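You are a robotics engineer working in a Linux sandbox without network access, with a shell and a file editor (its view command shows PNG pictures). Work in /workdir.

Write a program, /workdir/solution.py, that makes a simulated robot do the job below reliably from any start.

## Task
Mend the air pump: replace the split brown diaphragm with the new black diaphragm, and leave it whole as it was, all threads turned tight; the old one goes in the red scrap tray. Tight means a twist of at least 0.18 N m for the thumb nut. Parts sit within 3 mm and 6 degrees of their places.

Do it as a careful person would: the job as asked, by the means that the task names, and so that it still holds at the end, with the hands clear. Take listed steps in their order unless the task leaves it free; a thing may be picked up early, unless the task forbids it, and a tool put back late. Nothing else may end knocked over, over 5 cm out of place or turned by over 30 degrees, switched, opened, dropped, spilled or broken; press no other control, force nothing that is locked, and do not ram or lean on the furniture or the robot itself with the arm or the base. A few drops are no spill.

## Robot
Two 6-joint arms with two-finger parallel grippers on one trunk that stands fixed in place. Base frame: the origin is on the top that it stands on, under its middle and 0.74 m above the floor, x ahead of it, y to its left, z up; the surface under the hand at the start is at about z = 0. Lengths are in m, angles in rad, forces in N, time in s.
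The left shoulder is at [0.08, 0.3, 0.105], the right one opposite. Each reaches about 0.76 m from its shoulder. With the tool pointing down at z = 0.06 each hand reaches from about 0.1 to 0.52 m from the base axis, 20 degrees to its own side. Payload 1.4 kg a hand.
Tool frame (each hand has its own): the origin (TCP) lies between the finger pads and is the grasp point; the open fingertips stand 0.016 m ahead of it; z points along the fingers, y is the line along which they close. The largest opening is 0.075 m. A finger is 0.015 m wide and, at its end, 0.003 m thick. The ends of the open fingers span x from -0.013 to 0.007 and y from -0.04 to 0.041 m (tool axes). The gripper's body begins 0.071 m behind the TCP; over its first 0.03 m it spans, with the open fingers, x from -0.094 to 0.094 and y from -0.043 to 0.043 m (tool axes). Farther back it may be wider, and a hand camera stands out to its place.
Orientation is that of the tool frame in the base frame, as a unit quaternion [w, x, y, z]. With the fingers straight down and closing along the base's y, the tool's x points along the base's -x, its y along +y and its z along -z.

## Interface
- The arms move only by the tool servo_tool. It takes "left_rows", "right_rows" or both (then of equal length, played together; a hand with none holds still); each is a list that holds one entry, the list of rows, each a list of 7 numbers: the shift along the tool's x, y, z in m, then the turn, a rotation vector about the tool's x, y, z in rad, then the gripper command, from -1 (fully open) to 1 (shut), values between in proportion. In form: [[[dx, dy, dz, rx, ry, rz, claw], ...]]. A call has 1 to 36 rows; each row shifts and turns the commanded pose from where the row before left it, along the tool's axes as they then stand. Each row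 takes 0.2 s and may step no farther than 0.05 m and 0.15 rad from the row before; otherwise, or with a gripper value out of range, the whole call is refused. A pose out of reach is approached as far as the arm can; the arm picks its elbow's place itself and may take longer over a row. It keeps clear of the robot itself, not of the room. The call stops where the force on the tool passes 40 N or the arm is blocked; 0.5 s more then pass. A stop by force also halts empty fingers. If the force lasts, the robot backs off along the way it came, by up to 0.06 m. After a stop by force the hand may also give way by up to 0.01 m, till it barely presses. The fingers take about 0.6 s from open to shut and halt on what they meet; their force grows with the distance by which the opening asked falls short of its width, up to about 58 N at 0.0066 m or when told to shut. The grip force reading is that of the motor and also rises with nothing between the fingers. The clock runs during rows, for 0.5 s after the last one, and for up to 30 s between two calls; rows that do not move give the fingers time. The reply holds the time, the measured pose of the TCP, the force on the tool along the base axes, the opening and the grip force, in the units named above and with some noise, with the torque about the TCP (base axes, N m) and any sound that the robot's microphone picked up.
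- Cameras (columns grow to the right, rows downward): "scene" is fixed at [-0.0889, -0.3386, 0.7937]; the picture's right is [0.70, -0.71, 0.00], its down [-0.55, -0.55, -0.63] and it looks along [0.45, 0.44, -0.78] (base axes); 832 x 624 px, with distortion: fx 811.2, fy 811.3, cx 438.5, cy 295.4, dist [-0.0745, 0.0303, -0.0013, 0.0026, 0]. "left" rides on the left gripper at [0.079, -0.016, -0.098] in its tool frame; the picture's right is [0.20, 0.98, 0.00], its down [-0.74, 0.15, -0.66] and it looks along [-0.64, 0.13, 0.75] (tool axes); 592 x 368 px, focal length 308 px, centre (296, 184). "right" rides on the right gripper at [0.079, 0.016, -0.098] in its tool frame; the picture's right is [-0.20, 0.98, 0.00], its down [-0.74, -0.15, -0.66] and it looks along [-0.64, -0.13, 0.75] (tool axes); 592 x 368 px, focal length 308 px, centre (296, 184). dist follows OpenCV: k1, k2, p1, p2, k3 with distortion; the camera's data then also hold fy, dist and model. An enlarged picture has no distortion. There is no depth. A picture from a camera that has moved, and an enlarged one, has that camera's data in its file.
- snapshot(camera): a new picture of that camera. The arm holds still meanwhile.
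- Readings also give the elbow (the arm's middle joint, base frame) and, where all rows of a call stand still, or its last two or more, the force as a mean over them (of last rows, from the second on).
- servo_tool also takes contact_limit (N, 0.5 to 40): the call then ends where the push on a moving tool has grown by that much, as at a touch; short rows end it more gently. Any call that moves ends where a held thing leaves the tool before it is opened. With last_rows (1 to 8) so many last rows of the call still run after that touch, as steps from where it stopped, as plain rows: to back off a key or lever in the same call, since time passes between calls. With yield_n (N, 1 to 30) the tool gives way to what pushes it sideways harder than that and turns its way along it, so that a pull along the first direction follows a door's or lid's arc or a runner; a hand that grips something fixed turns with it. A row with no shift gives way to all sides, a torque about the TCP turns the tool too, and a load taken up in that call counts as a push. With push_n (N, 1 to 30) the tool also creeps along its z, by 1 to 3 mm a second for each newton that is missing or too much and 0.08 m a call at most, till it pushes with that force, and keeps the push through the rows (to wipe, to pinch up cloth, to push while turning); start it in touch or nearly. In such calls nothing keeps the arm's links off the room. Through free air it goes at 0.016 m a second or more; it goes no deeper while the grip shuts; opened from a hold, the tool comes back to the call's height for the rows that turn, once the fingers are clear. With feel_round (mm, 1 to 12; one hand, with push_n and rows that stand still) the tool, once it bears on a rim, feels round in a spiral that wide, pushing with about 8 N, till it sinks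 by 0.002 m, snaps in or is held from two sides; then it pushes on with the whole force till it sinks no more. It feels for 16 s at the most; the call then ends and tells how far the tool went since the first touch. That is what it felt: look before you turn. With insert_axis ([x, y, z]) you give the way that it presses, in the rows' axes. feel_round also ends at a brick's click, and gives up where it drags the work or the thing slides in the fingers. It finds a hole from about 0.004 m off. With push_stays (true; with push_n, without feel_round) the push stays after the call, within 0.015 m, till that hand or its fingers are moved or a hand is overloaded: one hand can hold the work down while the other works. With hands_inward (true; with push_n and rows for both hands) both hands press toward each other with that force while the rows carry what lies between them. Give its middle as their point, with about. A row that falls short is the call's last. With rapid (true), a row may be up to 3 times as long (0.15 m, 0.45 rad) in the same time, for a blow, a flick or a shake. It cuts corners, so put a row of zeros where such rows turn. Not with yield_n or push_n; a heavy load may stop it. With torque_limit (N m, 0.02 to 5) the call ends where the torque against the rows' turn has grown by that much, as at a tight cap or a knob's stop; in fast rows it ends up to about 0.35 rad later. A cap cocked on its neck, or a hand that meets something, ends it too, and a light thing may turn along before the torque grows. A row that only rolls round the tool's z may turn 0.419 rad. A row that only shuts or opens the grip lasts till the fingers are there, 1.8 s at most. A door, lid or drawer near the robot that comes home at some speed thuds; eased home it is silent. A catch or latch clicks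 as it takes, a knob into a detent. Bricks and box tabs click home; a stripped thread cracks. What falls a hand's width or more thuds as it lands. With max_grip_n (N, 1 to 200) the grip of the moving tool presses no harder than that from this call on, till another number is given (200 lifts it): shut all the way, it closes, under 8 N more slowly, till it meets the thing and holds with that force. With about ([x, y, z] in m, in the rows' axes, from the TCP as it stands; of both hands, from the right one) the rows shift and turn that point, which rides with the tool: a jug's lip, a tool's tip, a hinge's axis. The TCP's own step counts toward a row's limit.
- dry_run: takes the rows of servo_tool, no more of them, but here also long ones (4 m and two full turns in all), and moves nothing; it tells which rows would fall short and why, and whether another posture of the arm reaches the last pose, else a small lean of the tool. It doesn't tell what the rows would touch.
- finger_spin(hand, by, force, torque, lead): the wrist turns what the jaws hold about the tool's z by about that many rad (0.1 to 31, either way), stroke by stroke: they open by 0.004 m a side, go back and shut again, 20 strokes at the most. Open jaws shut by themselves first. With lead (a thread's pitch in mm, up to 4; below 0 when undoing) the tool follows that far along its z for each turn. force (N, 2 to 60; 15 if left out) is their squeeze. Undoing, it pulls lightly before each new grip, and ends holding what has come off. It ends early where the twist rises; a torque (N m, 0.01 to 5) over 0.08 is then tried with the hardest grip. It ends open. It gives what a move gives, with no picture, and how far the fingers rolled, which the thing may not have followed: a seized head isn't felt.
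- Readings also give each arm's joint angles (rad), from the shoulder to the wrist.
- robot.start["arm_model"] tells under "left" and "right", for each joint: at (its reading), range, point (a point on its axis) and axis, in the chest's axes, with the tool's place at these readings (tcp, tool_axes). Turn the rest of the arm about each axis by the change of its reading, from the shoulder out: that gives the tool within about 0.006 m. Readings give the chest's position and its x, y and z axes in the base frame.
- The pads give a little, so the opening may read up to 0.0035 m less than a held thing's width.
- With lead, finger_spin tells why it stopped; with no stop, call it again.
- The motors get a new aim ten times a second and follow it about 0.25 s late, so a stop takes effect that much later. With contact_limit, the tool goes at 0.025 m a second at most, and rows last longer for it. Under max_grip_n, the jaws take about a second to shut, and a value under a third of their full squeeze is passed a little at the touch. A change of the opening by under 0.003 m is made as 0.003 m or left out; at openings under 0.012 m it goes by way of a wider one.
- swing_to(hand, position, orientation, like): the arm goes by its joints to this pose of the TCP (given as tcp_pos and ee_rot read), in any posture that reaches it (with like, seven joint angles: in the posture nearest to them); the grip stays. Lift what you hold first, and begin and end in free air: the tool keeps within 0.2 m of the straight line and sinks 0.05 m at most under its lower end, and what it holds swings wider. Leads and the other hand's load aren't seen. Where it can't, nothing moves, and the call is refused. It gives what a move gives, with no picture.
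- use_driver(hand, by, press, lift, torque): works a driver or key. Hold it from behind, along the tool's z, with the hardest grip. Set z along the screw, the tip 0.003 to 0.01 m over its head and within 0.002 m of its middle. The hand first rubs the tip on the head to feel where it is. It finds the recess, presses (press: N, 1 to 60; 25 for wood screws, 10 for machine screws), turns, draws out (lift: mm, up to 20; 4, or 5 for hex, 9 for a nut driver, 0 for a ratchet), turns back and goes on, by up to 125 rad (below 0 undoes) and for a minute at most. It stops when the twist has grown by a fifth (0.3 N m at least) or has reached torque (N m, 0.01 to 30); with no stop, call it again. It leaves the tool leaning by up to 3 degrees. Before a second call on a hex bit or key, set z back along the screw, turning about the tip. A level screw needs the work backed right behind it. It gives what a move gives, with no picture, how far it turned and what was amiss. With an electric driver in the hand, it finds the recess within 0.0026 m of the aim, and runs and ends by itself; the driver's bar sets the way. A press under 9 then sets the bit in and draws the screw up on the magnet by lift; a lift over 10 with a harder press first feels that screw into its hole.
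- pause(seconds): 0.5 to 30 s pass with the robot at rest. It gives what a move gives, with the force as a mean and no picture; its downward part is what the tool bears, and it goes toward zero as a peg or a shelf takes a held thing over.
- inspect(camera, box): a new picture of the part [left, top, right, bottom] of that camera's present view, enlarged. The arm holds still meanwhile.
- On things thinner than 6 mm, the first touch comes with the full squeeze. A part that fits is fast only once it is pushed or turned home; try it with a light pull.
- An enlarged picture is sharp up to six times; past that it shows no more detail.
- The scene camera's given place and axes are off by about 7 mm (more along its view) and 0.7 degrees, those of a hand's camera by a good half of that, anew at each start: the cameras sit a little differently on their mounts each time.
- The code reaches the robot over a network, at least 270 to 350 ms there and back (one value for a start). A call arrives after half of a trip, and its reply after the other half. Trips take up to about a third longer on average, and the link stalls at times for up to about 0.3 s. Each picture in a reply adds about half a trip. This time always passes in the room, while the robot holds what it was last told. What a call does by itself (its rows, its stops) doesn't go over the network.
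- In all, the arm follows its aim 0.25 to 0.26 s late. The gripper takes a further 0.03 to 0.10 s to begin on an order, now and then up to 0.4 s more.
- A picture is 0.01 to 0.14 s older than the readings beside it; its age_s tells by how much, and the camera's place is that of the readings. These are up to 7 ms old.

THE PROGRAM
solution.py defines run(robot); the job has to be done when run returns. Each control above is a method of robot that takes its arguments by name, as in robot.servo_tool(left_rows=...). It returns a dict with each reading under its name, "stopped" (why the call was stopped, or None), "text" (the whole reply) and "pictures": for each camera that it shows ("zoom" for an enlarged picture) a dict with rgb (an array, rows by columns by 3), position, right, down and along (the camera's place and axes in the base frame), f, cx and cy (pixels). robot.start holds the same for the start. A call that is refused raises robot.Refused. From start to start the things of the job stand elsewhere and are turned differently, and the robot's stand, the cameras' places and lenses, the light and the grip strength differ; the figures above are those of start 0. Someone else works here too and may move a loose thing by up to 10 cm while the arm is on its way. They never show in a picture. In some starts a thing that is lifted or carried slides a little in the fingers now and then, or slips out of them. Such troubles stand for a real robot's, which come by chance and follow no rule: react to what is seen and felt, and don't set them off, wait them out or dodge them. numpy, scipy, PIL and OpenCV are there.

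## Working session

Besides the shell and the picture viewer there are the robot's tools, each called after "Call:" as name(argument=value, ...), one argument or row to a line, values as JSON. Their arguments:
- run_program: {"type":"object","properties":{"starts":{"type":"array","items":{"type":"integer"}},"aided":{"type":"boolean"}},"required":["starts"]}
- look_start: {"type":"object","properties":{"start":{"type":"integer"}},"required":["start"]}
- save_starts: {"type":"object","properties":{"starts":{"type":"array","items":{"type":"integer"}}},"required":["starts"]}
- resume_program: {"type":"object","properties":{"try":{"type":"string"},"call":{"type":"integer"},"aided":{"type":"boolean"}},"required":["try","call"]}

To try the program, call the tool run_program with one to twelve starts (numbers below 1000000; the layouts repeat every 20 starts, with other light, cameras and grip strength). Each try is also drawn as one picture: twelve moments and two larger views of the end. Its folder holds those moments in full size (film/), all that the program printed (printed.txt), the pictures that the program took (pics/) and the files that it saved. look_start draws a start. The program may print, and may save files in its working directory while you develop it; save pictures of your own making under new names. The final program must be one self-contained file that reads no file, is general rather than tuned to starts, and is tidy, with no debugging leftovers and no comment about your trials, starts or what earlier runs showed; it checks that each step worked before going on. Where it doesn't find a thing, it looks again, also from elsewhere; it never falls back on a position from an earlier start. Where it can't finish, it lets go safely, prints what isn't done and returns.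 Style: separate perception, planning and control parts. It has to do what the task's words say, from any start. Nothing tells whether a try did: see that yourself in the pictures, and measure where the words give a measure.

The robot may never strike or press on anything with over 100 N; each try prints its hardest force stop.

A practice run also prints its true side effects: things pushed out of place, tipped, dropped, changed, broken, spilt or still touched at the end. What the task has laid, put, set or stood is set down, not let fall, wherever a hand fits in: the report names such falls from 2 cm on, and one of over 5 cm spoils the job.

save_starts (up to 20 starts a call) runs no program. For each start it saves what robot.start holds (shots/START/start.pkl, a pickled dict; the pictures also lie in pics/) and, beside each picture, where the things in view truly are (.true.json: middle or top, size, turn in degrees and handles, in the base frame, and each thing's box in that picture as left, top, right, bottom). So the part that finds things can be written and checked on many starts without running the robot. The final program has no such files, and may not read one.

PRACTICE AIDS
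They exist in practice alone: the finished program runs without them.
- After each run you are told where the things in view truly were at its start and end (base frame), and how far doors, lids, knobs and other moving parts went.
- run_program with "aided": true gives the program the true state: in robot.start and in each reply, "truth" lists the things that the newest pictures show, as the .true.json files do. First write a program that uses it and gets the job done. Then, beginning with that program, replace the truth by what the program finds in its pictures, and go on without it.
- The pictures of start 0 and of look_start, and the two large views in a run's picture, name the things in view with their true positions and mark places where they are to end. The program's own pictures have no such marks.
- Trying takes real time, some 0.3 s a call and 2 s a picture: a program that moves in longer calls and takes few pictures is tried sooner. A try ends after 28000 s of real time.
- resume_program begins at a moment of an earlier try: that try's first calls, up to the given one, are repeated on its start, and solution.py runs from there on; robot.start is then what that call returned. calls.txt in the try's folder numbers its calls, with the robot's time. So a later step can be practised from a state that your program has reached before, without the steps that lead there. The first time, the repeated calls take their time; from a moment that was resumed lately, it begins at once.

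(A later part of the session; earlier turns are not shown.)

```bash
cd /workdir && cat src/45_plan* 
```

```text
# ======================================================================================
# Planning: where the hands look from, take the parts and put them
# ======================================================================================

PLAY = 16 * MM  # how much wider than a part the fingers open
HEADINGS = np.arange(24) * 15 * DEG
STANDS = (0, 0), (0.06, 0), (0.13, 0), (0, 0.1), (0, -0.1), (0.06, 0.15), (0.06, -0.15)
SIGHT = np.dstack([*np.mgrid[-0.8:0.8:7j, -0.55:0.25:5j], np.ones((7, 5))]).reshape(-1, 3)


def rest_pose(arm, board):
    """Drawn in, and swung outward as long as that keeps the hand near the board."""
    poses = [flat(*arm.base, azimuth * DEG * np.sign(arm.base[1])) @ pointing_down([0.22, 0, 0.175], 0, 22 * DEG)
             for azimuth in (45, 30, 15, 0)]
    return next((pose for pose in poses if board is not None and abs((inv(board) @ pose)[0, 3]) < 0.52), poses[-1])


def survey_poses(arm):
    """Poses from which the hand's camera looks over the top before the robot, to one side and the other."""
    return [flat(*arm.base, -azimuth * DEG * np.sign(arm.base[1])) @ pointing_down([0.25, 0, 0.13], 0)
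            for azimuth in (30, 0, 55, 15, 75)]


def outlook(arm, tool, board):
    """The share of the hand's picture that the board fills."""
    camera = inv(board) @ tool @ arm.mount
    rays = SIGHT @ camera[:3, :3].T
    ground = camera[:3, 3] + rays * camera[2, 3] / np.maximum(-rays[:, 2:], 1e-3)
    return (np.abs(ground[:, :2]) < BOARD_HALF).all(1).mean()


def awkwardness(arm, tool, board):
    """Grows as the hand leans, as it sees less of the grid, and near poses at which things have gone wrong."""
    mishaps = sum(np.exp(-np.sum((difference(tool, pose) / np.repeat([0.1, 0.6], 3)) ** 2)) for pose in arm.mishaps)
    return np.arccos(np.clip(-tool[2, 2], -1, 1)) / (20 * DEG) + 3 * max(0, 0.7 - outlook(arm, tool, board)) + mishaps


def in_sight(arm, body, tool, points):
    """The share of the points that the hand's camera has well within its picture, past the fingers and their load."""
    eye = arm.mount[:3, 3]
    rays = apply(inv(tool), points) - eye
    x, y, z = (rays @ arm.mount[:3, :3]).T
    return ((np.abs(x) < 0.85 * z) & (np.abs(y) < 0.55 * z) & (hits(eye, rays, body.shapes[1:]) > 1)).mean()


def beside(arm, body, tool, points, obstacles):
    """The pose near this one from which the hand's camera sees most of the points."""
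    shifts = product((-0.05, 0, 0.05, 0.1), (-0.12, -0.085, 0.085, 0.12))
    tools = [lifted(arm, body, tool @ flat(*shift), CRUISE) for shift in shifts]
    tools = [pose for pose in tools if pose is not None and headroom(body, pose, obstacles) > 5 * MM]
    return max(tools, default=tool,
               key=lambda pose: in_sight(arm, body, pose, points) - 2 * norm(difference(pose, tool)[:3]))


def vantages(arm, body, point, board, obstacles, back):
    """The best pose from which the hand's camera sees a point, and the best one that looks from another side."""
    options, patch = [], point + Cylinder.spokes(HEADINGS[::6]) * 0.015
    shapes = [shape for obstacle in obstacles for shape in obstacle.shapes]
    for heading, (farther, aside) in product(HEADINGS, STANDS):
        tool = pointing_down(point - rot(UP * heading) @ [back + farther, aside, 0], heading)
        tool = lifted(arm, body, tool, CRUISE + 0.01) if 0.13 < norm((tool[:3, 3] - arm.base)[:2]) < 0.6 else None
        if tool is not None and in_sight(arm, body, tool, patch) == 1:
            eye = (tool @ arm.mount)[:3, 3]
            hidden = (hits(eye, patch - eye, shapes) < 1).mean()
            options.append((awkwardness(arm, tool, board) + 12 * np.hypot(farther, aside) + 2 * hidden, tool))
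    tools, sides = [], []
    for _, tool in sorted(options, key=lambda option: option[0]):
        side = unit(((tool @ arm.mount)[:3, 3] - point)[:2])
        if len(tools) < 2 and all(side @ other < 0.5 for other in sides) and headroom(body, tool, obstacles) > 10 * MM:
            tools, sides = tools + [tool], sides + [side]
    return tools


def grasp_of(pinch, lean, heading=0.0):
    """A part's pose in the frame of a tool that pinches it at a point without the fingertips passing its underside."""
    beyond = 7 * MM
    if abs(lean) < 60 * DEG:
        beyond = min(beyond, (pinch[2] - 2 * MM - 4 * MM * abs(np.sin(lean))) / np.cos(lean))
    return inv(pointing_down(pinch, heading, lean) @ flat(z=beyond - FINGERTIP))


def is_upright(pose):
    return tilt_of(pose) < 10 * DEG


def roll_of(up):
    """The degrees, in right angles, by which a long part is rolled about its length if this way in it points up."""
    return 90 * round(np.arctan2(up[1], up[2]) / (90 * DEG))


def grasps_of(part, pose, pinch):
    if not is_upright(pose) and not part.period:
        leans = tilt_of(pose) + np.array([-50, -43, -35, -30, -20, -8, 0, 12, 25, 30, 35, 41, 48]) * DEG
        return [flat(yaw=roll * DEG) @ grasp_of(pinch, sign * lean) for sign in (1, -1) for lean in leans
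                for roll in ((0, -25, 25) if lean > 155 * DEG else (0,))]
    leans, lying = (0, 6, -6, 12, -12, 19, -19, 27, -27) + (-34, 36, 45) * (pinch != part.kind.pinch), np.eye(4)
    if roll := roll_of(pose[2]):
        lying = part.resting(roll * DEG)
        pinch = apply(lying, part.kind.pinch) * [0, 1, 2] + [pinch[0], 0, -6 * MM]
    return [grasp_of(pinch, lean * DEG, heading) @ lying for lean in leans
            for heading in ((0, np.pi) if part.period else (0,))]


def spins(part, pose):
    """The poses that are as good as this one; a tilted round part is taken with the fingers closing level."""
    if part.period:
        return [pose]
    level = np.arctan2(pose[2, 1], pose[2, 0])
    return [pose @ flat(yaw=yaw) for yaw in (HEADINGS if abs(pose[2, 2]) > 0.985 else (level, level + np.pi))]


@dataclass
class Goal:
    """Poses of a part, with costs, and how far above them it comes straight down; `suits` may rule some out."""
    options: list
    rise: float = 0.025
    suits: object = None


@dataclass
class Reach:
    """A hand's pose at a part's pose."""
    cost: float
    pose: np.ndarray
    tool: np.ndarray


def choose(arm, part, grasp, goal, board, obstacles, slack=0.0):
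    """The best of a goal's poses that the hand can come down to with this grasp, or to within `slack` above it."""
    body, best = gripper(arm.side, int(min(part.kind.width + PLAY, OPEN) / MM)), None
    reaches = [Reach(cost, pose, pose @ inv(grasp)) for cost, pose in goal.options]
    reaches = [reach for reach in reaches if reach.tool[2, 2] < -0.2 and norm(reach.tool[:3, 3] - arm.base) < 0.62]
    for reach in reaches:
        reach.cost += awkwardness(arm, reach.tool, board)
    for reach in sorted(reaches, key=lambda reach: reach.cost):
        if best and reach.cost > best.cost:
            break
        room = arm.room(raised(reach.tool, goal.rise))
        room = min(room, arm.room(reach.tool)) if room > 0 else room
        reach.cost += 8 * max(0, 0.15 - room)
        if room > 0 and (not best or reach.cost < best.cost):
            heights = slack, goal.rise / 2, goal.rise
            clear = all(headroom(body, raised(reach.tool, dz), obstacles) > 0 for dz in heights)
            if clear and (not goal.suits or goal.suits(reach.pose)):
                best = reach
    return best


def pick_rise(part):
    return 0.03 if part.sits is None else max(0.03, part.kind.rise)


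def any_spin(part, pose, rise=0.04):
    return Goal([(0, spun) for spun in spins(part, pose)], rise)


def seat_goal(bench, part):
    return any_spin(part, bench.pump.pose @ part.seat, part.kind.rise)


def tray_goal(bench, part):
    spots = [(np.hypot(x, y) / 20, bench.tray.pose @ flat(x * MM, y * MM, 7 * MM))
             for x, y in product((-12, 0, 12), repeat=2)]
    return Goal([(cost, pose) for cost, spot in spots for pose in spins(part, spot)], 0.03)


def parking_cost(bench, part, pose, things):
    """How badly a place suits a part that is to wait there; infinite if it is off the board or close to something."""
    footprint = apply(pose, part.kind.footprint)
    gap = things.query(footprint[:, :2])[0].min()
    rim = (BOARD_HALF - np.abs(apply(inv(bench.board), footprint)[:, :2])).min()
    if gap < 0.02 or rim < 0.005:
        return np.inf
    apart = norm(pose[:2, 3] - bench.pump.pose[:2, 3])
    return 60 * max(0, 0.05 - gap) + 30 * max(0, 0.03 - rim) + 15 * max(0, 0.15 - apart) + apart


def parking_goal(bench, part, users):
    """Free places on the board that these arms reach well; the strip that both reach is left for handing over."""
    things, options = cKDTree(edge_points(bench.others(part))[:, :2]), []
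    spots = apply(bench.board, list(product(np.linspace(-0.27, 0.27, 19), np.linspace(-0.11, 0.11, 9), [BOARD_TOP])))
    for spot in spots[bench.levels(spots, part) < BOARD_TOP + 1 * MM]:
        spans = [norm(spot - arm.base) for arm in users]
        if max(spans) < 0.52 and min(spans) > 0.16:
            extra = 12 * max(0, max(spans) - 0.3) + 8 * max(0, 0.14 - abs(spot[1]))
            poses = [flat(*spot, yaw) for yaw in HEADINGS[::2] + yaw_of(bench.board)]
            costs = [parking_cost(bench, part, pose, things) for pose in (poses[:6] if part.period else poses[:1])]
            options += [(costs[k % len(costs)] + extra, pose) for k, pose in enumerate(poses)]
    return Goal(sorted((option for option in options if option[0] < np.inf), key=lambda option: option[0])[:240])


def relay_goal(bench, part, arms, onward, obstacles):
    """Parking places that both arms reach, and from which one of them can bring a part onward to a goal."""
    grasps = [(arm, grasp) for arm in arms for grasp in grasps_of(part, np.eye(4), part.kind.pinch)
              if choose(arm, part, grasp, onward, bench.board, obstacles)]

    def can_be_taken(pose):
        return any(choose(arm, part, grasp, any_spin(part, pose), bench.board, obstacles) for arm, grasp in grasps)

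    return replace(parking_goal(bench, part, arms), suits=can_be_taken)


def rolling_goal(parking, part, arm, grasp):
    """Parking places; a long part that is held from its side or underside is rolled till it tips onto its next face."""
    def can_be_left(pose):
        return lifted(arm, gripper(arm.side, int(OPEN / MM)), pose @ inv(grasp), CRUISE + 0.03) is not None

    tilts = {0: [0], 90: [38], -90: [-38]}.get(roll_of(-grasp[2]), [105, -105])
    poses = [raised(part.resting(tilt * DEG), abs(tilt) * 0.12 * MM) for tilt in tilts]
    options = [(cost, spot @ pose) for cost, spot in parking.options for pose in poses]
    return Goal(options, suits=can_be_left) if any(tilts) else parking


def righting_goal(parking, part, arm, grasp, board, obstacles):
    """Parking places, with a round part turned so far upright that it settles on its base.

    If the hand cannot lean that far with this grasp, the part is laid where it can be taken square to its axis.
    """
    def can_be_taken(pose):
        grasps = (grasp_of(part.kind.pinch, side * (tilt_of(pose) - LEANS[-side])) for side in LEANS)
        return any(choose(arm, part, square, any_spin(part, pose), board, obstacles) for square in grasps)

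    def lying(tilt):
        pose = part.resting(np.sign(lean) * tilt)
        return [(cost + tilt / (6 * DEG), spot @ pose) for cost, spot in parking.options[:120]]

    lean = np.arctan2(grasp[2, 0], -grasp[2, 2])
    tilts = np.unique(np.maximum(abs(lean) - LEANS[1 if lean > 0 else -1] * np.array([1, 0.87, 0.7, 0.4, 0]), 0))
    if tilts[0] > part.kind.tipping:
        return Goal(lying(max(tilts[0], part.kind.fallen)), suits=can_be_taken)
    return Goal([option for tilt in tilts[tilts <= part.kind.tipping] for option in lying(tilt)])


@dataclass
class Transfer:
    cost: float
    arm: Arm
    grasp: np.ndarray
    pick: Reach


def plan_transfers(arms, part, pinch, goal_for, bench, obstacles, current):
    """The hands and grasps that serve for taking a part and bringing it to its goal, the best first."""
    poses, transfers = spins(part, bench.pose_of(part)), []
    places = {arm: Goal([(0.4 * (arm is not current), pose) for pose in poses], pick_rise(part)) for arm in arms}
    picks = [(arm, grasp, choose(arm, part, grasp, places[arm], bench.board, obstacles))
             for arm in arms for grasp in grasps_of(part, poses[0], pinch)]
    for arm, grasp, pick in sorted((entry for entry in picks if entry[2]), key=lambda entry: entry[2].cost):
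        while transfers and transfers[0].cost < pick.cost:
            yield transfers.pop(0)
        if place := choose(arm, part, grasp, goal_for(arm, grasp), bench.board, obstacles):
            insort(transfers, Transfer(pick.cost + place.cost, arm, grasp, pick), key=lambda plan: plan.cost)
    yield from transfers
```

```bash
cd /workdir && cat src/40_kin* src/42_clear*
```

```text
# ======================================================================================
# Planning: the arm's kinematics and how far its true pose lies from its readings
# ======================================================================================

WRIST = np.array([-0.044, 0, -0.1])  # a point on the axis about which the hand rolls, in the tool's frame


class Kinematics:
    """A yaw joint, three parallel pitch joints, and a wrist whose last two axes meet."""
    MARGINS = np.array([0.05, 0.05, 0.10, 0.10, 0.10, 0.06])
    STIFFNESS = np.array([80.0, 80, 80, 10, 10, 10])

    def __init__(self, model, chest):
        self.used = [i for i, axis in enumerate(model["axis"]) if any(axis)]
        self.at = np.array(model["at"])[self.used]
        self.axes = np.array([unit(model["axis"][i]) for i in self.used]) @ chest[:3, :3].T
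        self.points = apply(chest, np.array(model["point"])[self.used])
        self.low, self.high = np.array(model["range"])[self.used].T
        u, _, vt = np.linalg.svd(np.array(model["tool_axes"]).T)
        self.tool = chest @ frame(u @ vt, model["tcp"])
        a, p = self.axes, self.points
        self.wrist = p[5] + a[5] * ((p[4] - p[5]) @ a[5])
        self.wrist_in_tool = apply(inv(self.tool), self.wrist)
        self.base = p[0]

    def chain(self, q):
        """Joint axes, points on them and the tool's pose."""
        T, axes, points = np.eye(4), [], []
        for axis, point, angle in zip(self.axes, self.points, q - self.at):
            axes.append(T[:3, :3] @ axis)
            points.append(apply(T, point))
            T = T @ about(point, axis * angle)
        return np.array(axes), np.array(points), T @ self.tool

    def forward(self, q):
        return self.chain(q)[2]

    def inverse(self, T):
        """Joint angles with the elbow up, and the least room that a joint has left (below 0: out of reach)."""
        a, p = self.axes, self.points
        normal, d = a[1], np.zeros(6)
        d[0] = angle_about(a[0], self.wrist - p[0], apply(T, self.wrist_in_tool) - p[0])
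        T = about(p[0], -a[0] * d[0]) @ T
        turn = T[:3, :3] @ self.tool[:3, :3].T
        roll_axis = turn @ a[5]
        d[4] = ((np.arcsin(np.clip(roll_axis @ normal, -1, 1)) - np.arcsin(a[5] @ normal))
                * np.sign(np.cross(a[4], a[5]) @ normal))
        pitch = angle_about(normal, rot(a[4] * d[4]) @ a[5], roll_axis)
        d[5] = rotvec(rot(-a[4] * d[4]) @ rot(-normal * pitch) @ turn) @ a[5]
        reach = apply(T, self.wrist_in_tool) + rot(normal * pitch) @ (p[3] - self.wrist) - p[1]
        upper, fore = p[2] - p[1], p[3] - p[2]
        cosine = (reach @ reach - upper @ upper - fore @ fore) / (2 * norm(upper) * norm(fore))
        bent = angle_about(normal, upper, fore)
        d[2] = np.sign(bent) * np.arccos(np.clip(cosine, -1, 1)) - bent
        d[1] = angle_about(normal, upper + rot(normal * d[2]) @ fore, reach)
        d[3] = pitch - d[1] - d[2]
        q = self.at + d
        q[5] = wrap(q[5])
        room = (np.minimum(q - self.low, self.high - q) - self.MARGINS).min()
        return q, min(room, 3 * (0.97 - cosine))

    def loaded(self, T, force, point):
        """The aim at which the soft joints, with the tool held at T, exert a force at a point."""
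        q = self.inverse(T)[0]
        axes, points, _ = self.chain(q)
        return self.forward(q + np.cross(axes, apply(T, point) - points) @ force / self.STIFFNESS)


class PoseError:
    """Learns, from looks at the grid, the twist between the tool's read pose and its true one.

    A Kalman filter over joint offsets, joint sag and small offsets at the base and at the tool;
    what the last look leaves unexplained is applied near the pose where it was taken.
    """
    MEAN = np.r_[0, -0.007, 0.01, 0.015, 0, 0, -0.02, -0.035, -0.05, np.zeros(12)]
    SPREAD = np.r_[[0.025] * 6, [0.02] * 3, [0.016] * 2, 0.003, [0.007] * 2, 0.03, [0.001] * 3, [0.006] * 3]
    SCATTER = np.r_[[0.6 * MM] * 3, [0.003] * 3]
    CENTRE = np.array([0.3, 0, 0])

    def __init__(self, kinematics):
        self.kinematics = kinematics
        self.state, self.covariance = self.MEAN.copy(), np.diag(self.SPREAD ** 2)
        self.last = None

    def terms(self, read):
        axes, points, _ = self.kinematics.chain(self.kinematics.inverse(read)[0])
        tcp, R = read[:3, 3], read[:3, :3]
        joints = np.r_[np.cross(axes, tcp - points).T, axes.T]
        levers = np.cross(axes, apply(read, WRIST) - points)[:, 2]
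        return np.c_[joints, (joints * levers)[:, 1:4], lever_to(tcp - self.CENTRE), np.kron(np.eye(2), R)]

    def base(self):
        """Where the arm's foot seems to stand, to judge by the wrist's true place near it."""
        near = pointing_down(self.kinematics.base + [0.14, 0, 0], 0)
        return (self.kinematics.base + apply(self.true(near), WRIST) - apply(near, WRIST)) * [1, 1, 0]

    def twist(self, read):
        twist = self.terms(read) @ self.state
        if self.last is not None:
            apart = difference(self.last[0], read)
            twist += self.last[1] * np.exp(-(norm(apart[:3]) / 0.12) ** 2 - (norm(apart[3:]) / 0.9) ** 2)
        return twist

    def true(self, read):
        return nudged(read, self.twist(read))

    def read(self, true):
        read = true
        for _ in range(2):
            read = nudged(true, -self.twist(read))
        return read

    def doubt(self, read):
        A = self.terms(read)
        return A @ self.covariance @ A.T + np.diag(self.SCATTER ** 2)

    def learn(self, read, true, covariance):
        A, twist = self.terms(read), difference(read, true)
        gain = self.covariance @ A.T @ inv(self.doubt(read) + covariance)
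        self.state = self.state + gain @ (twist - A @ self.state)
        self.covariance = self.covariance - gain @ A @ self.covariance
        self.last = read, twist - A @ self.state


class Arm:
    """One arm's model, in terms of the tool's true pose."""

    def __init__(self, side, start):
        self.side = side
        chest = frame(np.array(start["chest axes"]).T, start["chest position"])
        self.kinematics = Kinematics(start["arm_model"][side], chest)
        self.error = PoseError(self.kinematics)
        self.base, self.mount, self.mishaps = self.kinematics.base * [1, 1, 0], np.eye(4), []

    def azimuth(self, point):
        return np.arctan2(point[1] - self.base[1], point[0] - self.base[0])

    def room(self, pose):
        return self.kinematics.inverse(self.error.read(pose))[1]

    def swing(self, start, goal):
        """Poses from start to goal with the joints turning evenly."""
        a, b = (self.kinematics.inverse(self.error.read(pose))[0] for pose in (start, goal))
        count = int(np.abs(b - a).max() / 0.1) + 1
        return [self.error.true(self.kinematics.forward(a + (b - a) * k / count)) for k in range(1, count)] + [goal]


# ======================================================================================
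# Planning: keeping clear
# ======================================================================================

AMPLE = 0.03
CRUISE = 0.095
LEANS = {1: 50 * DEG, -1: 35 * DEG}  # how far the hand can lean, onto its camera or onto its back, just over a top


class Hull(Wire):
    """The convex solid through some rectangles (x0, x1, y0, y1, z), in millimetres."""

    def __init__(self, *rectangles):
        rings = MM * np.array([[(x0, y0, z), (x1, y0, z), (x1, y1, z), (x0, y1, z)]
                               for x0, x1, y0, y1, z in rectangles])
        corners = rings.reshape(-1, 3)
        super().__init__([*zip(corners, corners[4:]), *zip(corners, np.roll(rings, 1, 1).reshape(-1, 3))])
        planes = np.unique(ConvexHull(corners).equations.round(9), axis=0)
        self.normals, self.offsets = planes[:, :3], -planes[:, 3]


class Solid:
    """Convex shapes with points on their edges."""

    def __init__(self, shapes, step=6 * MM):
        self.shapes = [shape for shape in shapes if shape.normals is not None]
        self.points = edge_points(self.shapes, step)
        self.low, self.high = self.points.min(0) - AMPLE, self.points.max(0) + AMPLE

    def distances(self, points):
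        near, result = ((points > self.low) & (points < self.high)).all(1), np.full(len(points), np.inf)
        if near.any():
            result[near] = np.min([(points[near] @ shape.normals.T - shape.offsets).max(1) for shape in self.shapes], 0)
        return result


@cache
def gripper(side, gap_mm):
    """The hand's shapes, of which the first is its camera."""
    half, camera = gap_mm / 2, -16 if side == "left" else 16
    shapes = [Hull(*((8, x, camera - 14, camera + 14, z) for x, z in ((79, -83), (94, -100), (79, -118))))]
    sections = (-4.5, 5.5, 3, 16), (-29, 6, 7.5, -12), (-91, 6, 19, -48), (-91, 7, 26, -71)
    for sign in (-1, 1):
        tip, knee, heel, root = ((back, front, sign * half, sign * (half + thickness), z)
                                 for back, front, thickness, z in sections)
        shapes += [Hull(tip, knee), Hull(knee, heel, root)]
    width = max(43, half + 26)
    return Solid(shapes + [Box((-94, -width, -101), (8, width, -71)), Box((-82, -38, -215), (-6, 38, -101))])


def headroom(body, tool, obstacles):
    """The room round a hand's body, beyond a margin that grows away from the fingertips."""
    def margins(points):
        return 0.05 * norm(points - UP * FINGERTIP, axis=1)

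    points, margin = apply(tool, body.points), margins(body.points)
    room = min(AMPLE, (points[:, 2] - margin).min())
    for obstacle in obstacles:
        if (obstacle.low < points.max(0)).all() and (obstacle.high > points.min(0)).all():
            theirs = apply(inv(tool), obstacle.points)
            room = min(room, (obstacle.distances(points) - margin).min())
            room = min(room, (body.distances(theirs) - margins(theirs)).min())
    return room


def surroundings(bench, arms, *left_out):
    """The board, the leaflet that leans back behind it and all that lies there, the robot's feet and the things."""
    lying = [apply(inv(bench.board) @ part.pose, edge_points(part.shapes)) for part in bench.loose(bench.pump)]
    foot = np.clip(max((points @ [0, 1, -0.72]).max() for points in lying + [ZERO]) / MM, 160, 190)
    leaflet = Hull((-300, 300, foot, 400, 0), (-300, 300, foot + 190, 400, 265))
    feet = [placed([Box((-42, -110, 0), (42, 110, 50)), Cylinder(0, 59, 0, 170)], flat(*arm.base)) for arm in arms]
    return ([Solid(placed([shape], bench.board), 0.1) for shape in (*BOARD, leaflet)]
            + [Solid(shapes, 0.02) for shapes in feet + [[Cylinder(0, 62, 0, 150)]]]
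            + [Solid(shapes) for shapes in bench.things(*left_out)])


def lifted(arm, body, tool, height):
    """The pose raised till the body is above a height, off the arm's foot, and leaned outward as far as that needs."""
    radial, axis = rot(UP * arm.azimuth(tool[:3, 3])).T[:2] * [[1], [-1]]
    tool = flat(*radial * max(0, 0.22 - radial @ (apply(tool, WRIST) - arm.base))) @ tool
    for lean in np.arange(0, 60, 3) * DEG:
        pose = nudged(tool, np.r_[ZERO, axis * lean])
        pose = raised(pose, max(0, height - apply(pose, body.points)[:, 2].min()))
        if arm.room(pose) > 0:
            return pose
    return None


def route(arm, body, start, goal, obstacles):
    """The legs of a clear way, if any, each a list of poses: straight on if it is short, else up, across and down."""
    tight = min(5 * MM, headroom(body, start, obstacles), headroom(body, goal, obstacles)) - 2 * MM
    twist, direct = difference(start, goal), between(start, goal, 0.015, 0.1)
    if norm(twist[:3]) < 0.07 and norm(twist[3:]) < 0.6:
        if all(headroom(body, pose, obstacles) > tight and arm.room(pose) > -0.04 for pose in direct):
            return [direct]
    for height in CRUISE + np.arange(5) * 0.02:
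        a, b = (lifted(arm, body, pose, height) for pose in (start, goal))
        if a is not None and b is not None:
            legs = between(start, a, 0.02, 0.12), arm.swing(a, b), between(b, goal, 0.02, 0.12)
            if all(headroom(body, pose, obstacles) > tight for leg in legs for pose in leg):
                return legs
    return None
```

```bash
cd /workdir && cat src/55_station* src/57_skills*
```

```text
# ======================================================================================
# Control: getting the hands about, and keeping track of the things
# ======================================================================================

class Station:
    """The two hands at the bench."""

    def __init__(self, robot):
        self.robot, self.bench, self.current, self.recent = robot, Bench(), None, []
        self.hands = left, right = Hand(robot, "left"), Hand(robot, "right")
        left.partner, right.partner = right, left

    def lying(self, *left_out):
        return self.bench.loose(*left_out, *(hand.load for hand in self.hands))

    def obstacles(self, *left_out):
        held = [hand.load for hand in self.hands if hand.load]
        return [] if self.bench.board is None else surroundings(self.bench, self.hands, *left_out, *held)

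    def travel(self, hand, goal, tolerance=8 * MM):
        obstacles = self.obstacles() + [Solid(placed(hand.partner.body.shapes, hand.partner.pose), 0.015)]
        legs = route(hand, hand.body, hand.pose, goal, obstacles)
        if legs is None:
            hand.mishaps.append(goal)
            raise Trouble(f"there is no clear way for the {hand.side} hand")
        hand.follow(legs, tolerance)

    def is_resting(self, hand):
        return norm(difference(hand.pose, rest_pose(hand, self.bench.board))[:3]) < 0.04

    def rest(self, hand):
        if not self.is_resting(hand):
            self.travel(hand, rest_pose(hand, self.bench.board), 0.02)

    def rest_both(self):
        for hand in sorted(self.hands, key=lambda hand: hand is not self.current):
            self.rest(hand)

    def use(self, hand):
        """Gives a hand the bench to itself."""
        if hand is self.current and not self.is_resting(hand.partner):
            self.rest(hand)
        self.rest(hand.partner)
        self.current = hand

    def nearest_hand(self, point):
        return min(self.hands,
                   key=lambda hand: norm(hand.base - point) - 0.1 * (hand is self.current) + 0.3 * bool(hand.load))

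    def calibrate(self, hand):
        """Learns how the hand's camera sits and where the board lies before it."""
        bench = self.bench
        self.use(hand)
        for tool in survey_poses(hand):
            self.travel(hand, tool, 0.02)
            if not hand.mounted and not hand.measure_mount():
                continue
            view = hand.picture()
            expected, board = view.tool, find_board(view)
            if board is not None:
                if bench.board is None:
                    off = difference(view.tool, expected)
                    bench.board = flat(*off[:2]) @ about(view.tool[:3, 3], UP * off[5] / 2) @ board
                view.pose = bench.board @ inv(board) @ view.pose
                hand.learn(view)
                hand.grey, hand.calibrated = view.balance(bench.board, hand.grey), True
                return self.recent.append(view)
        raise Trouble(f"the {hand.side} hand's camera does not make out the board")

    def views(self, hand, points=None):
        """A picture, and a close-up of the points if there are any."""
        view = hand.look(self.bench.board)
        return [view] if points is None else [view, hand.close_up(view, points)]

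    def hover(self, point, back=0.03):
        """Takes a hand to one vantage on a point after the other, and yields it there."""
        hand = self.nearest_hand(point)
        self.use(hand)
        for tool in vantages(hand, hand.body, point, self.bench.board, self.obstacles(), back):
            self.travel(hand, tool)
            yield hand

    def lookouts(self, part):
        """Views from ever more places, beginning where a part was last seen."""
        near = (self.current.pose if part.pose is None else part.pose)[:3, 3] * [1, 1, 0]
        spots = [apply(self.bench.board, [x, y, 0]) for x in (-0.27, -0.09, 0.09, 0.27) for y in (-0.16, 0.04)]
        for spot in [near] * (part.pose is not None) + sorted(spots, key=lambda spot: norm(spot - near)):
            for hand in self.hover(spot):
                self.recent += self.views(hand)
                yield self.recent[-1]

    def examine(self, part, point):
        """Looks at a point from two sides, and places the part if it shows there."""
        bench, close_ups = self.bench, []
        ring = point + Cylinder.spokes(HEADINGS[::3]) * (np.abs(part.kind.footprint).max() + 0.025)
        for hand in self.hover(point, 0.03 if part.period else 0.08):
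            view, close_up = self.views(hand, ring)
            self.recent.append(view)
            close_ups.append(close_up)
        sighting = close_ups and (search(close_ups, part, bench) or search(close_ups[::-1], part, bench))
        if sighting:
            part.place(sighting.pose)
            if part.seat is not None and not bench.pump.lost and is_on_pins(part, inv(bench.pump.pose) @ part.pose):
                part.sits, part.astray = inv(bench.pump.pose) @ part.pose, False

    def find(self, part):
        """Follows up whatever looks like a lost part; the poorer leads wait till the whole bench has been seen."""
        lookouts, pending, tried, seen = self.lookouts(part), [], [], 0
        while part.lost:
            pending += [(score - 0.2 * sum(norm(point - other) < 0.03 for other in tried), point)
                        for view in self.recent[seen:] for score, point in leads(view, part, self.bench)]
            pending = [(score, point) for score, point in pending if not tried or norm(point - tried[-1]) > 0.03]
            seen, (score, point) = len(self.recent), max(pending, key=lambda lead: lead[0], default=(0, None))
            if score > 0.55 and len(tried) < 10 or next(lookouts, None) is None:
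                if point is None or len(tried) > 16:
                    raise Trouble(f"the {part.name} cannot be found")
                tried.append(point)
                self.examine(part, point)
                if part.lost and score > 0.7:
                    self.current.mishaps.append(self.current.pose)

    def forget(self, part):
        """Gives up what is known of a part's place, and the pictures from before."""
        for hand in self.hands:
            if hand.load is part:
                hand.load = None
        part.pose, part.sits, part.lost, self.recent = self.bench.pose_of(part), None, True, []
        part.astray = part.seat is not None

    def confirm(self, views, part):
        """Measures a loose part, or the pump, which should be where it was last seen."""
        sighting = sight_again(views, part, self.bench)
        if sighting is None:
            raise Lost(part)
        if norm(sighting.pose[:3, 3] - part.pose[:3, 3]) > 0.012:
            raise Lost(part, "has moved")
        part.place(sighting.pose)

    def measure(self, views, part):
        """Measures a part where it lies, or where it sits on the pump."""
        bench = self.bench
        if part.sits is None:
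            return self.confirm(views, part)
        self.confirm(views, bench.pump)
        sighting = sight_seated(views, part, bench)
        if sighting is None:
            raise Lost(part)
        part.sits = inv(bench.pump.pose) @ sighting.pose

    def glance(self, hand, part):
        """Measures a part from where the hand is, unless it lies mostly hidden from there."""
        views = self.views(hand)
        if part.sits is not None or Likeness(views, part, self.bench)(part.pose)[1].max() > 0.35:
            self.measure(views, part)

    def views_of(self, part):
        """Takes a hand over a part, and returns what it sees there from two sides."""
        views = [self.views(hand)[0] for hand in self.hover(self.bench.pose_of(part)[:3, 3])]
        if not views:
            raise Trouble(f"the {part.name} is out of the hands' sight")
        return views


# ======================================================================================
# Control: taking, setting down and fitting parts
# ======================================================================================

SLACK = 4 * MM  # how far above its place a part may be let go


class Handling(Station):

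    def holder(self, part):
        return next((hand for hand in self.hands if hand.load is part), None)

    def approach(self, hand, part, tool):
        """Brings the open fingers round a part, from above and by sight, to about this pose."""
        bench, gap = self.bench, min(part.kind.width + PLAY, OPEN)
        anchor = bench.pose_of(part)

        def aim():
            pose = bench.pose_of(part)
            if part.period:
                return pose @ inv(anchor) @ tool
            return flat(*(apply(pose, part.kind.pinch) - apply(anchor, part.kind.pinch))) @ tool

        if abs(hand.gap - gap) > 3 * MM:
            hand.open(gap)
        self.travel(hand, raised(tool, 0.05 if hand.room(raised(tool, 0.05)) > 0 else 0.03))
        for height, tolerance in ((0.022, 2 * MM), (0, 1.5 * MM)):
            self.glance(hand, part)
            hand.move(raised(aim(), height), tolerance)
        self.glance(hand, part)
        if norm(difference(hand.pose, aim())[:3]) > 1.5 * MM:
            hand.move(aim(), 1.5 * MM)

    def grip(self, hand, part, force):
        hand.shut(force)
        if not 0.3 * part.kind.width < hand.gap < part.kind.width + 4 * MM:
            raise Trouble(f"the fingers have not got hold of the {part.name}")

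    def take(self, hand, part, pose):
        """From now on the gripped part, which is at this pose, goes with the hand."""
        hand.load, hand.grasp = part, inv(hand.pose) @ pose
        hand.grasp[1, 3] -= apply(hand.grasp, part.kind.pinch)[1]
        hand.first_grasp = hand.grasp
        part.pose, part.sits = pose, None

    def check_hold(self, hand, points=None):
        """Sees how the load sits in the fingers, and returns the views."""
        part = hand.load
        own = apply(hand.pose @ hand.grasp, edge_points(part.shapes))
        views = self.views(hand, None if points is None else np.r_[own, points])
        tool = views[0].tool
        steady, slipped = (sight_held(views, part, tool, hand.first_grasp, hand.gap, slip) for slip in (False, True))
        if slipped.good and slipped.found > 1.25 * steady.found:
            hand.grasp = hand.first_grasp = inv(tool) @ slipped.pose @ hand.first_grasp
        elif steady.good:
            hand.grasp = inv(tool) @ steady.pose @ hand.first_grasp
        part.pose = tool @ hand.grasp
        return views

    def seize(self, part, plan):
        hand, bench = plan.arm, self.bench
        self.use(hand)
        spin = inv(bench.pose_of(part)) @ plan.pick.pose
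        self.approach(hand, part, plan.pick.tool)
        self.grip(hand, part, part.kind.grip)
        hand.look(bench.board)
        self.take(hand, part, bench.pose_of(part) @ spin)
        return hand

    def pick(self, part, plan):
        rise, hand = pick_rise(part), self.seize(part, plan)
        hand.move(raised(hand.pose, rise), step=6 * MM)
        self.check_hold(hand)

    def peek(self, hand, tool, points):
        """Views of the points from beside a pose, if the load would hide them from there."""
        if in_sight(hand, hand.body, tool, points) > 0.25:
            return None
        self.travel(hand, beside(hand, hand.body, tool, points, self.obstacles()))
        return self.views(hand, points)

    def set_down(self, hand, reach, rise):
        """Lowers the load till it stands, lets go and sees where it has come to lie."""
        self.use(hand)
        part, above = hand.load, raised(reach.tool, rise)
        patch = apply(reach.pose, part.kind.footprint + 0.012 * np.sign(part.kind.footprint))
        if views := self.peek(hand, above, patch):
            self.check_place(part, views, patch)
        self.travel(hand, above)
        self.check_place(part, self.check_hold(hand), patch)
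        tool = reach.pose @ inv(hand.grasp)
        if hand.room(tool) < -0.03 or headroom(hand.empty, raised(tool, SLACK), self.obstacles()) < -2 * MM:
            raise Trouble(f"the {part.name} has shifted in the fingers")
        hand.move(raised(tool, 6 * MM), 2 * MM)
        hand.sink(hand.pose[2, 3] - tool[2, 3] + 1.5 * MM)
        if 20 * DEG < tilt_of(reach.pose) < 70 * DEG and not part.period:
            self.tip_upright(hand, reach.pose)
        hand.open(part.kind.width + PLAY)
        part.place(reach.pose)
        part.astray = False
        if part.period and not is_upright(reach.pose):
            hand.move(hand.pose @ flat(z=-0.04), 0.01, 6 * MM)
        hand.move(raised(hand.pose, 0.03))
        if is_upright(reach.pose):
            self.confirm(self.views(hand), part)
        else:
            self.forget(part)
            self.find(part)

    def tip_upright(self, hand, pose):
        """Rolls a tilted part over the edge that it stands on, so that it swivels in a light grip."""
        part, start = hand.load, hand.pose
        points = apply(pose, edge_points(part.shapes, 1 * MM))
        edge, pinch = points[points[:, 2].argmin()], apply(pose, part.kind.pinch)
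        turn = unit(np.cross(pose[:3, 2], UP)) * tilt_of(pose)
        shifts = [apply(about(edge, turn * share), pinch) - pinch - 3 * MM * UP for share in np.linspace(0, 0.9, 10)]
        hand.shut(4)
        hand.send(hand.rows_along([[flat(*shift) @ start for shift in shifts]]))

    def check_place(self, load, views, patch):
        """Makes sure that the tray is under a part that goes into it, and that any other place is still bare."""
        if norm(patch.mean(0) - self.bench.tray.pose[:3, 3]) < 0.03:
            self.confirm(views, self.bench.tray)
        elif part := intruder(views[0], patch, self.bench, load):
            raise Lost(part, "has moved")

    def plan(self, part, goal_for, spares=()):
        """How to take a part to a goal: by its usual grasp, else by the first of the spare ones that serves."""
        obstacles = self.obstacles(part)
        plans = (plan for pinch in [part.kind.pinch] + [(x * MM, 0, z * MM) for x, z in spares]
                 for plan in plan_transfers(self.hands, part, pinch, goal_for, self.bench, obstacles, self.current))
        return next((plan for plan in islice(plans, 40) if not plan.arm.is_barred_from(plan.pick.tool)), None)

    def reach_for(self, hand, goal):
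        best = partial(choose, hand, hand.load, hand.grasp, goal, self.bench.board, self.obstacles())
        return best() or best(SLACK)

    def park(self, part, onward=None):
        """Takes a part, if it is not yet held, and sets it down in a free place, as upright as may be."""
        board, obstacles = self.bench.board, self.obstacles(part)
        relay = onward and relay_goal(self.bench, part, self.hands, onward, obstacles)
        goals = {hand: relay or parking_goal(self.bench, part, [hand]) for hand in self.hands}

        def goal_for(hand, grasp):
            if part.period:
                return rolling_goal(goals[hand], part, hand, grasp)
            return righting_goal(goals[hand], part, hand, grasp, board, obstacles)

        if not self.holder(part):
            plan = self.plan(part, goal_for, part.kind.spares)
            if plan is None:
                raise Lost(part, "seems to lie where no hand can move it")
            self.pick(part, plan)
        hand = self.holder(part)
        goal = goal_for(hand, hand.grasp)
        reach = self.reach_for(hand, goal) or self.reach_for(hand, replace(goal, suits=None))
        if reach is None:
            raise Trouble(f"the {hand.side} hand has no place for the {part.name}")
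        self.set_down(hand, reach, goal.rise)

    def fetch(self, part, goal_of):
        """Gets a part into a hand that can take it to a goal, by way of the other hand if need be."""
        for _ in range(12):
            hand, goal = self.holder(part), goal_of(self.bench, part)
            if hand:
                if reach := self.reach_for(hand, goal):
                    return hand, reach, goal.rise
                self.park(part, goal)
            elif not is_upright(self.bench.pose_of(part)):
                self.park(part)
            elif plan := self.plan(part, lambda hand, grasp: goal):
                self.pick(part, plan)
            else:
                self.park(part, goal)
        raise Trouble(f"no hand can bring the {part.name} to its place")

    def line_up(self, hand, part, reach):
        """Holds the load just over its pins, and measures both; returns its seat in the pump's frame."""
        self.use(hand)
        bench = self.bench
        seat, aside = inv(bench.pump.pose) @ reach.pose, None
        if part is bench.cover:
            chassis = apply(bench.pump.pose, edge_points(BLOCK, 0.02))
            aside = self.peek(hand, raised(reach.tool, part.kind.rise), chassis)
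        if aside:
            self.confirm(aside, bench.pump)
        for height in np.unique([max(part.kind.rise, part.kind.entry + 0.02), part.kind.entry + 0.012])[::-1]:
            tool = raised(bench.pump.pose @ seat, height) @ inv(hand.grasp)
            if height > part.kind.entry + 0.015:
                self.travel(hand, tool if hand.room(tool) > 0 else raised(reach.tool, part.kind.rise), 2 * MM)
            else:
                hand.move(tool, 1.5 * MM, 6 * MM)
            pins = apply(bench.pump.pose @ seat, part.kind.footprint + UP * part.kind.entry)
            views = self.check_hold(hand, pins)
            if not aside:
                self.confirm(views, bench.pump)
            if part.kind is NUT:
                part.seat = sight_stud(views, part, bench)
                seat[:2, 3] = part.seat[:2, 3]
        return seat

    def feel_height(self, hand, nut, goal):
        """Rests the nut on top of its stud, which tells what a picture cannot: how far it is from the camera."""
        aside = flat(*hand.pose[:2, 1] * 4.5 * MM) @ goal
        hand.move(raised(aside, nut.kind.entry + 5 * MM) @ inv(hand.grasp), 1.2 * MM)
        hand.sink((hand.pose @ hand.grasp)[2, 3] - goal[2, 3] - nut.kind.entry + 6 * MM, 1.5 * MM)
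        view = self.check_hold(hand)[0]
        ray, error = nut.pose[:3, 3] - view.eye, goal[2, 3] + nut.kind.entry - nut.pose[2, 3]
        if error > 3 * MM:
            raise Lost(self.bench.pump, "has no stud where the nut came down")
        nut.pose = flat(*ray / ray[2] * error) @ nut.pose
        hand.grasp = hand.first_grasp = inv(view.tool) @ nut.pose

    def engage(self, hand, part, reach):
        """Sets the load on its pins, trying again beside the spot till it is seen to sink onto them."""
        seat, entry, pressed, touched = self.line_up(hand, part, reach), part.kind.entry, 0.0, False
        if part.kind is NUT:
            self.feel_height(hand, part, self.bench.pump.pose @ seat)
            touched = True
        for _ in range(10):
            goal = self.bench.pump.pose @ seat
            off = difference(goal, part.pose)
            if off[2] < entry - 2 * MM and norm(off[:2]) < 2.5 * MM:
                return goal
            astray = norm(off[:2]) + abs(off[5]) * part.kind.footprint[:, 0].max() * 0.5 * bool(part.period)
            over = off[2] < entry + 5 * MM
            depth = entry - 4.5 * MM if over and (astray < 2 * MM or touched) else entry + 2.5 * MM
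            top = max(entry + 5 * MM, off[2]) + pressed
            legs = [] if over and astray < 0.6 * MM and not touched else [[raised(goal, top) @ inv(hand.grasp)]]
            last = legs[0][0] if legs else hand.pose
            legs.append(between(last, raised(last, depth + pressed - (top if legs else off[2])), 1.2 * MM, 0.1))
            hand.send(hand.rows_along(legs))
            touched = depth < entry
            if touched and off[2] < entry + 1 * MM:
                self.check_hold(hand)
            else:
                hand.look(self.bench.board)
            pressed = max(0.0, part.pose[2, 3] - goal[2, 3] - depth) if touched else 0.0
        hand.move(raised(hand.pose, 0.015))
        raise Trouble(f"the {part.name} does not go onto its pins")

    def let_go(self, hand, part):
        """Leaves the load on the pump."""
        hand.open(part.kind.width + PLAY)
        part.sits, part.astray = part.seat, False
        hand.move(raised(hand.pose, 0.03))
        self.measure(self.views(hand, apply(self.bench.pose_of(part), edge_points(part.shapes))), part)
        if not is_seated(part):
            raise Trouble(f"the {part.name} does not sit in its place")
```

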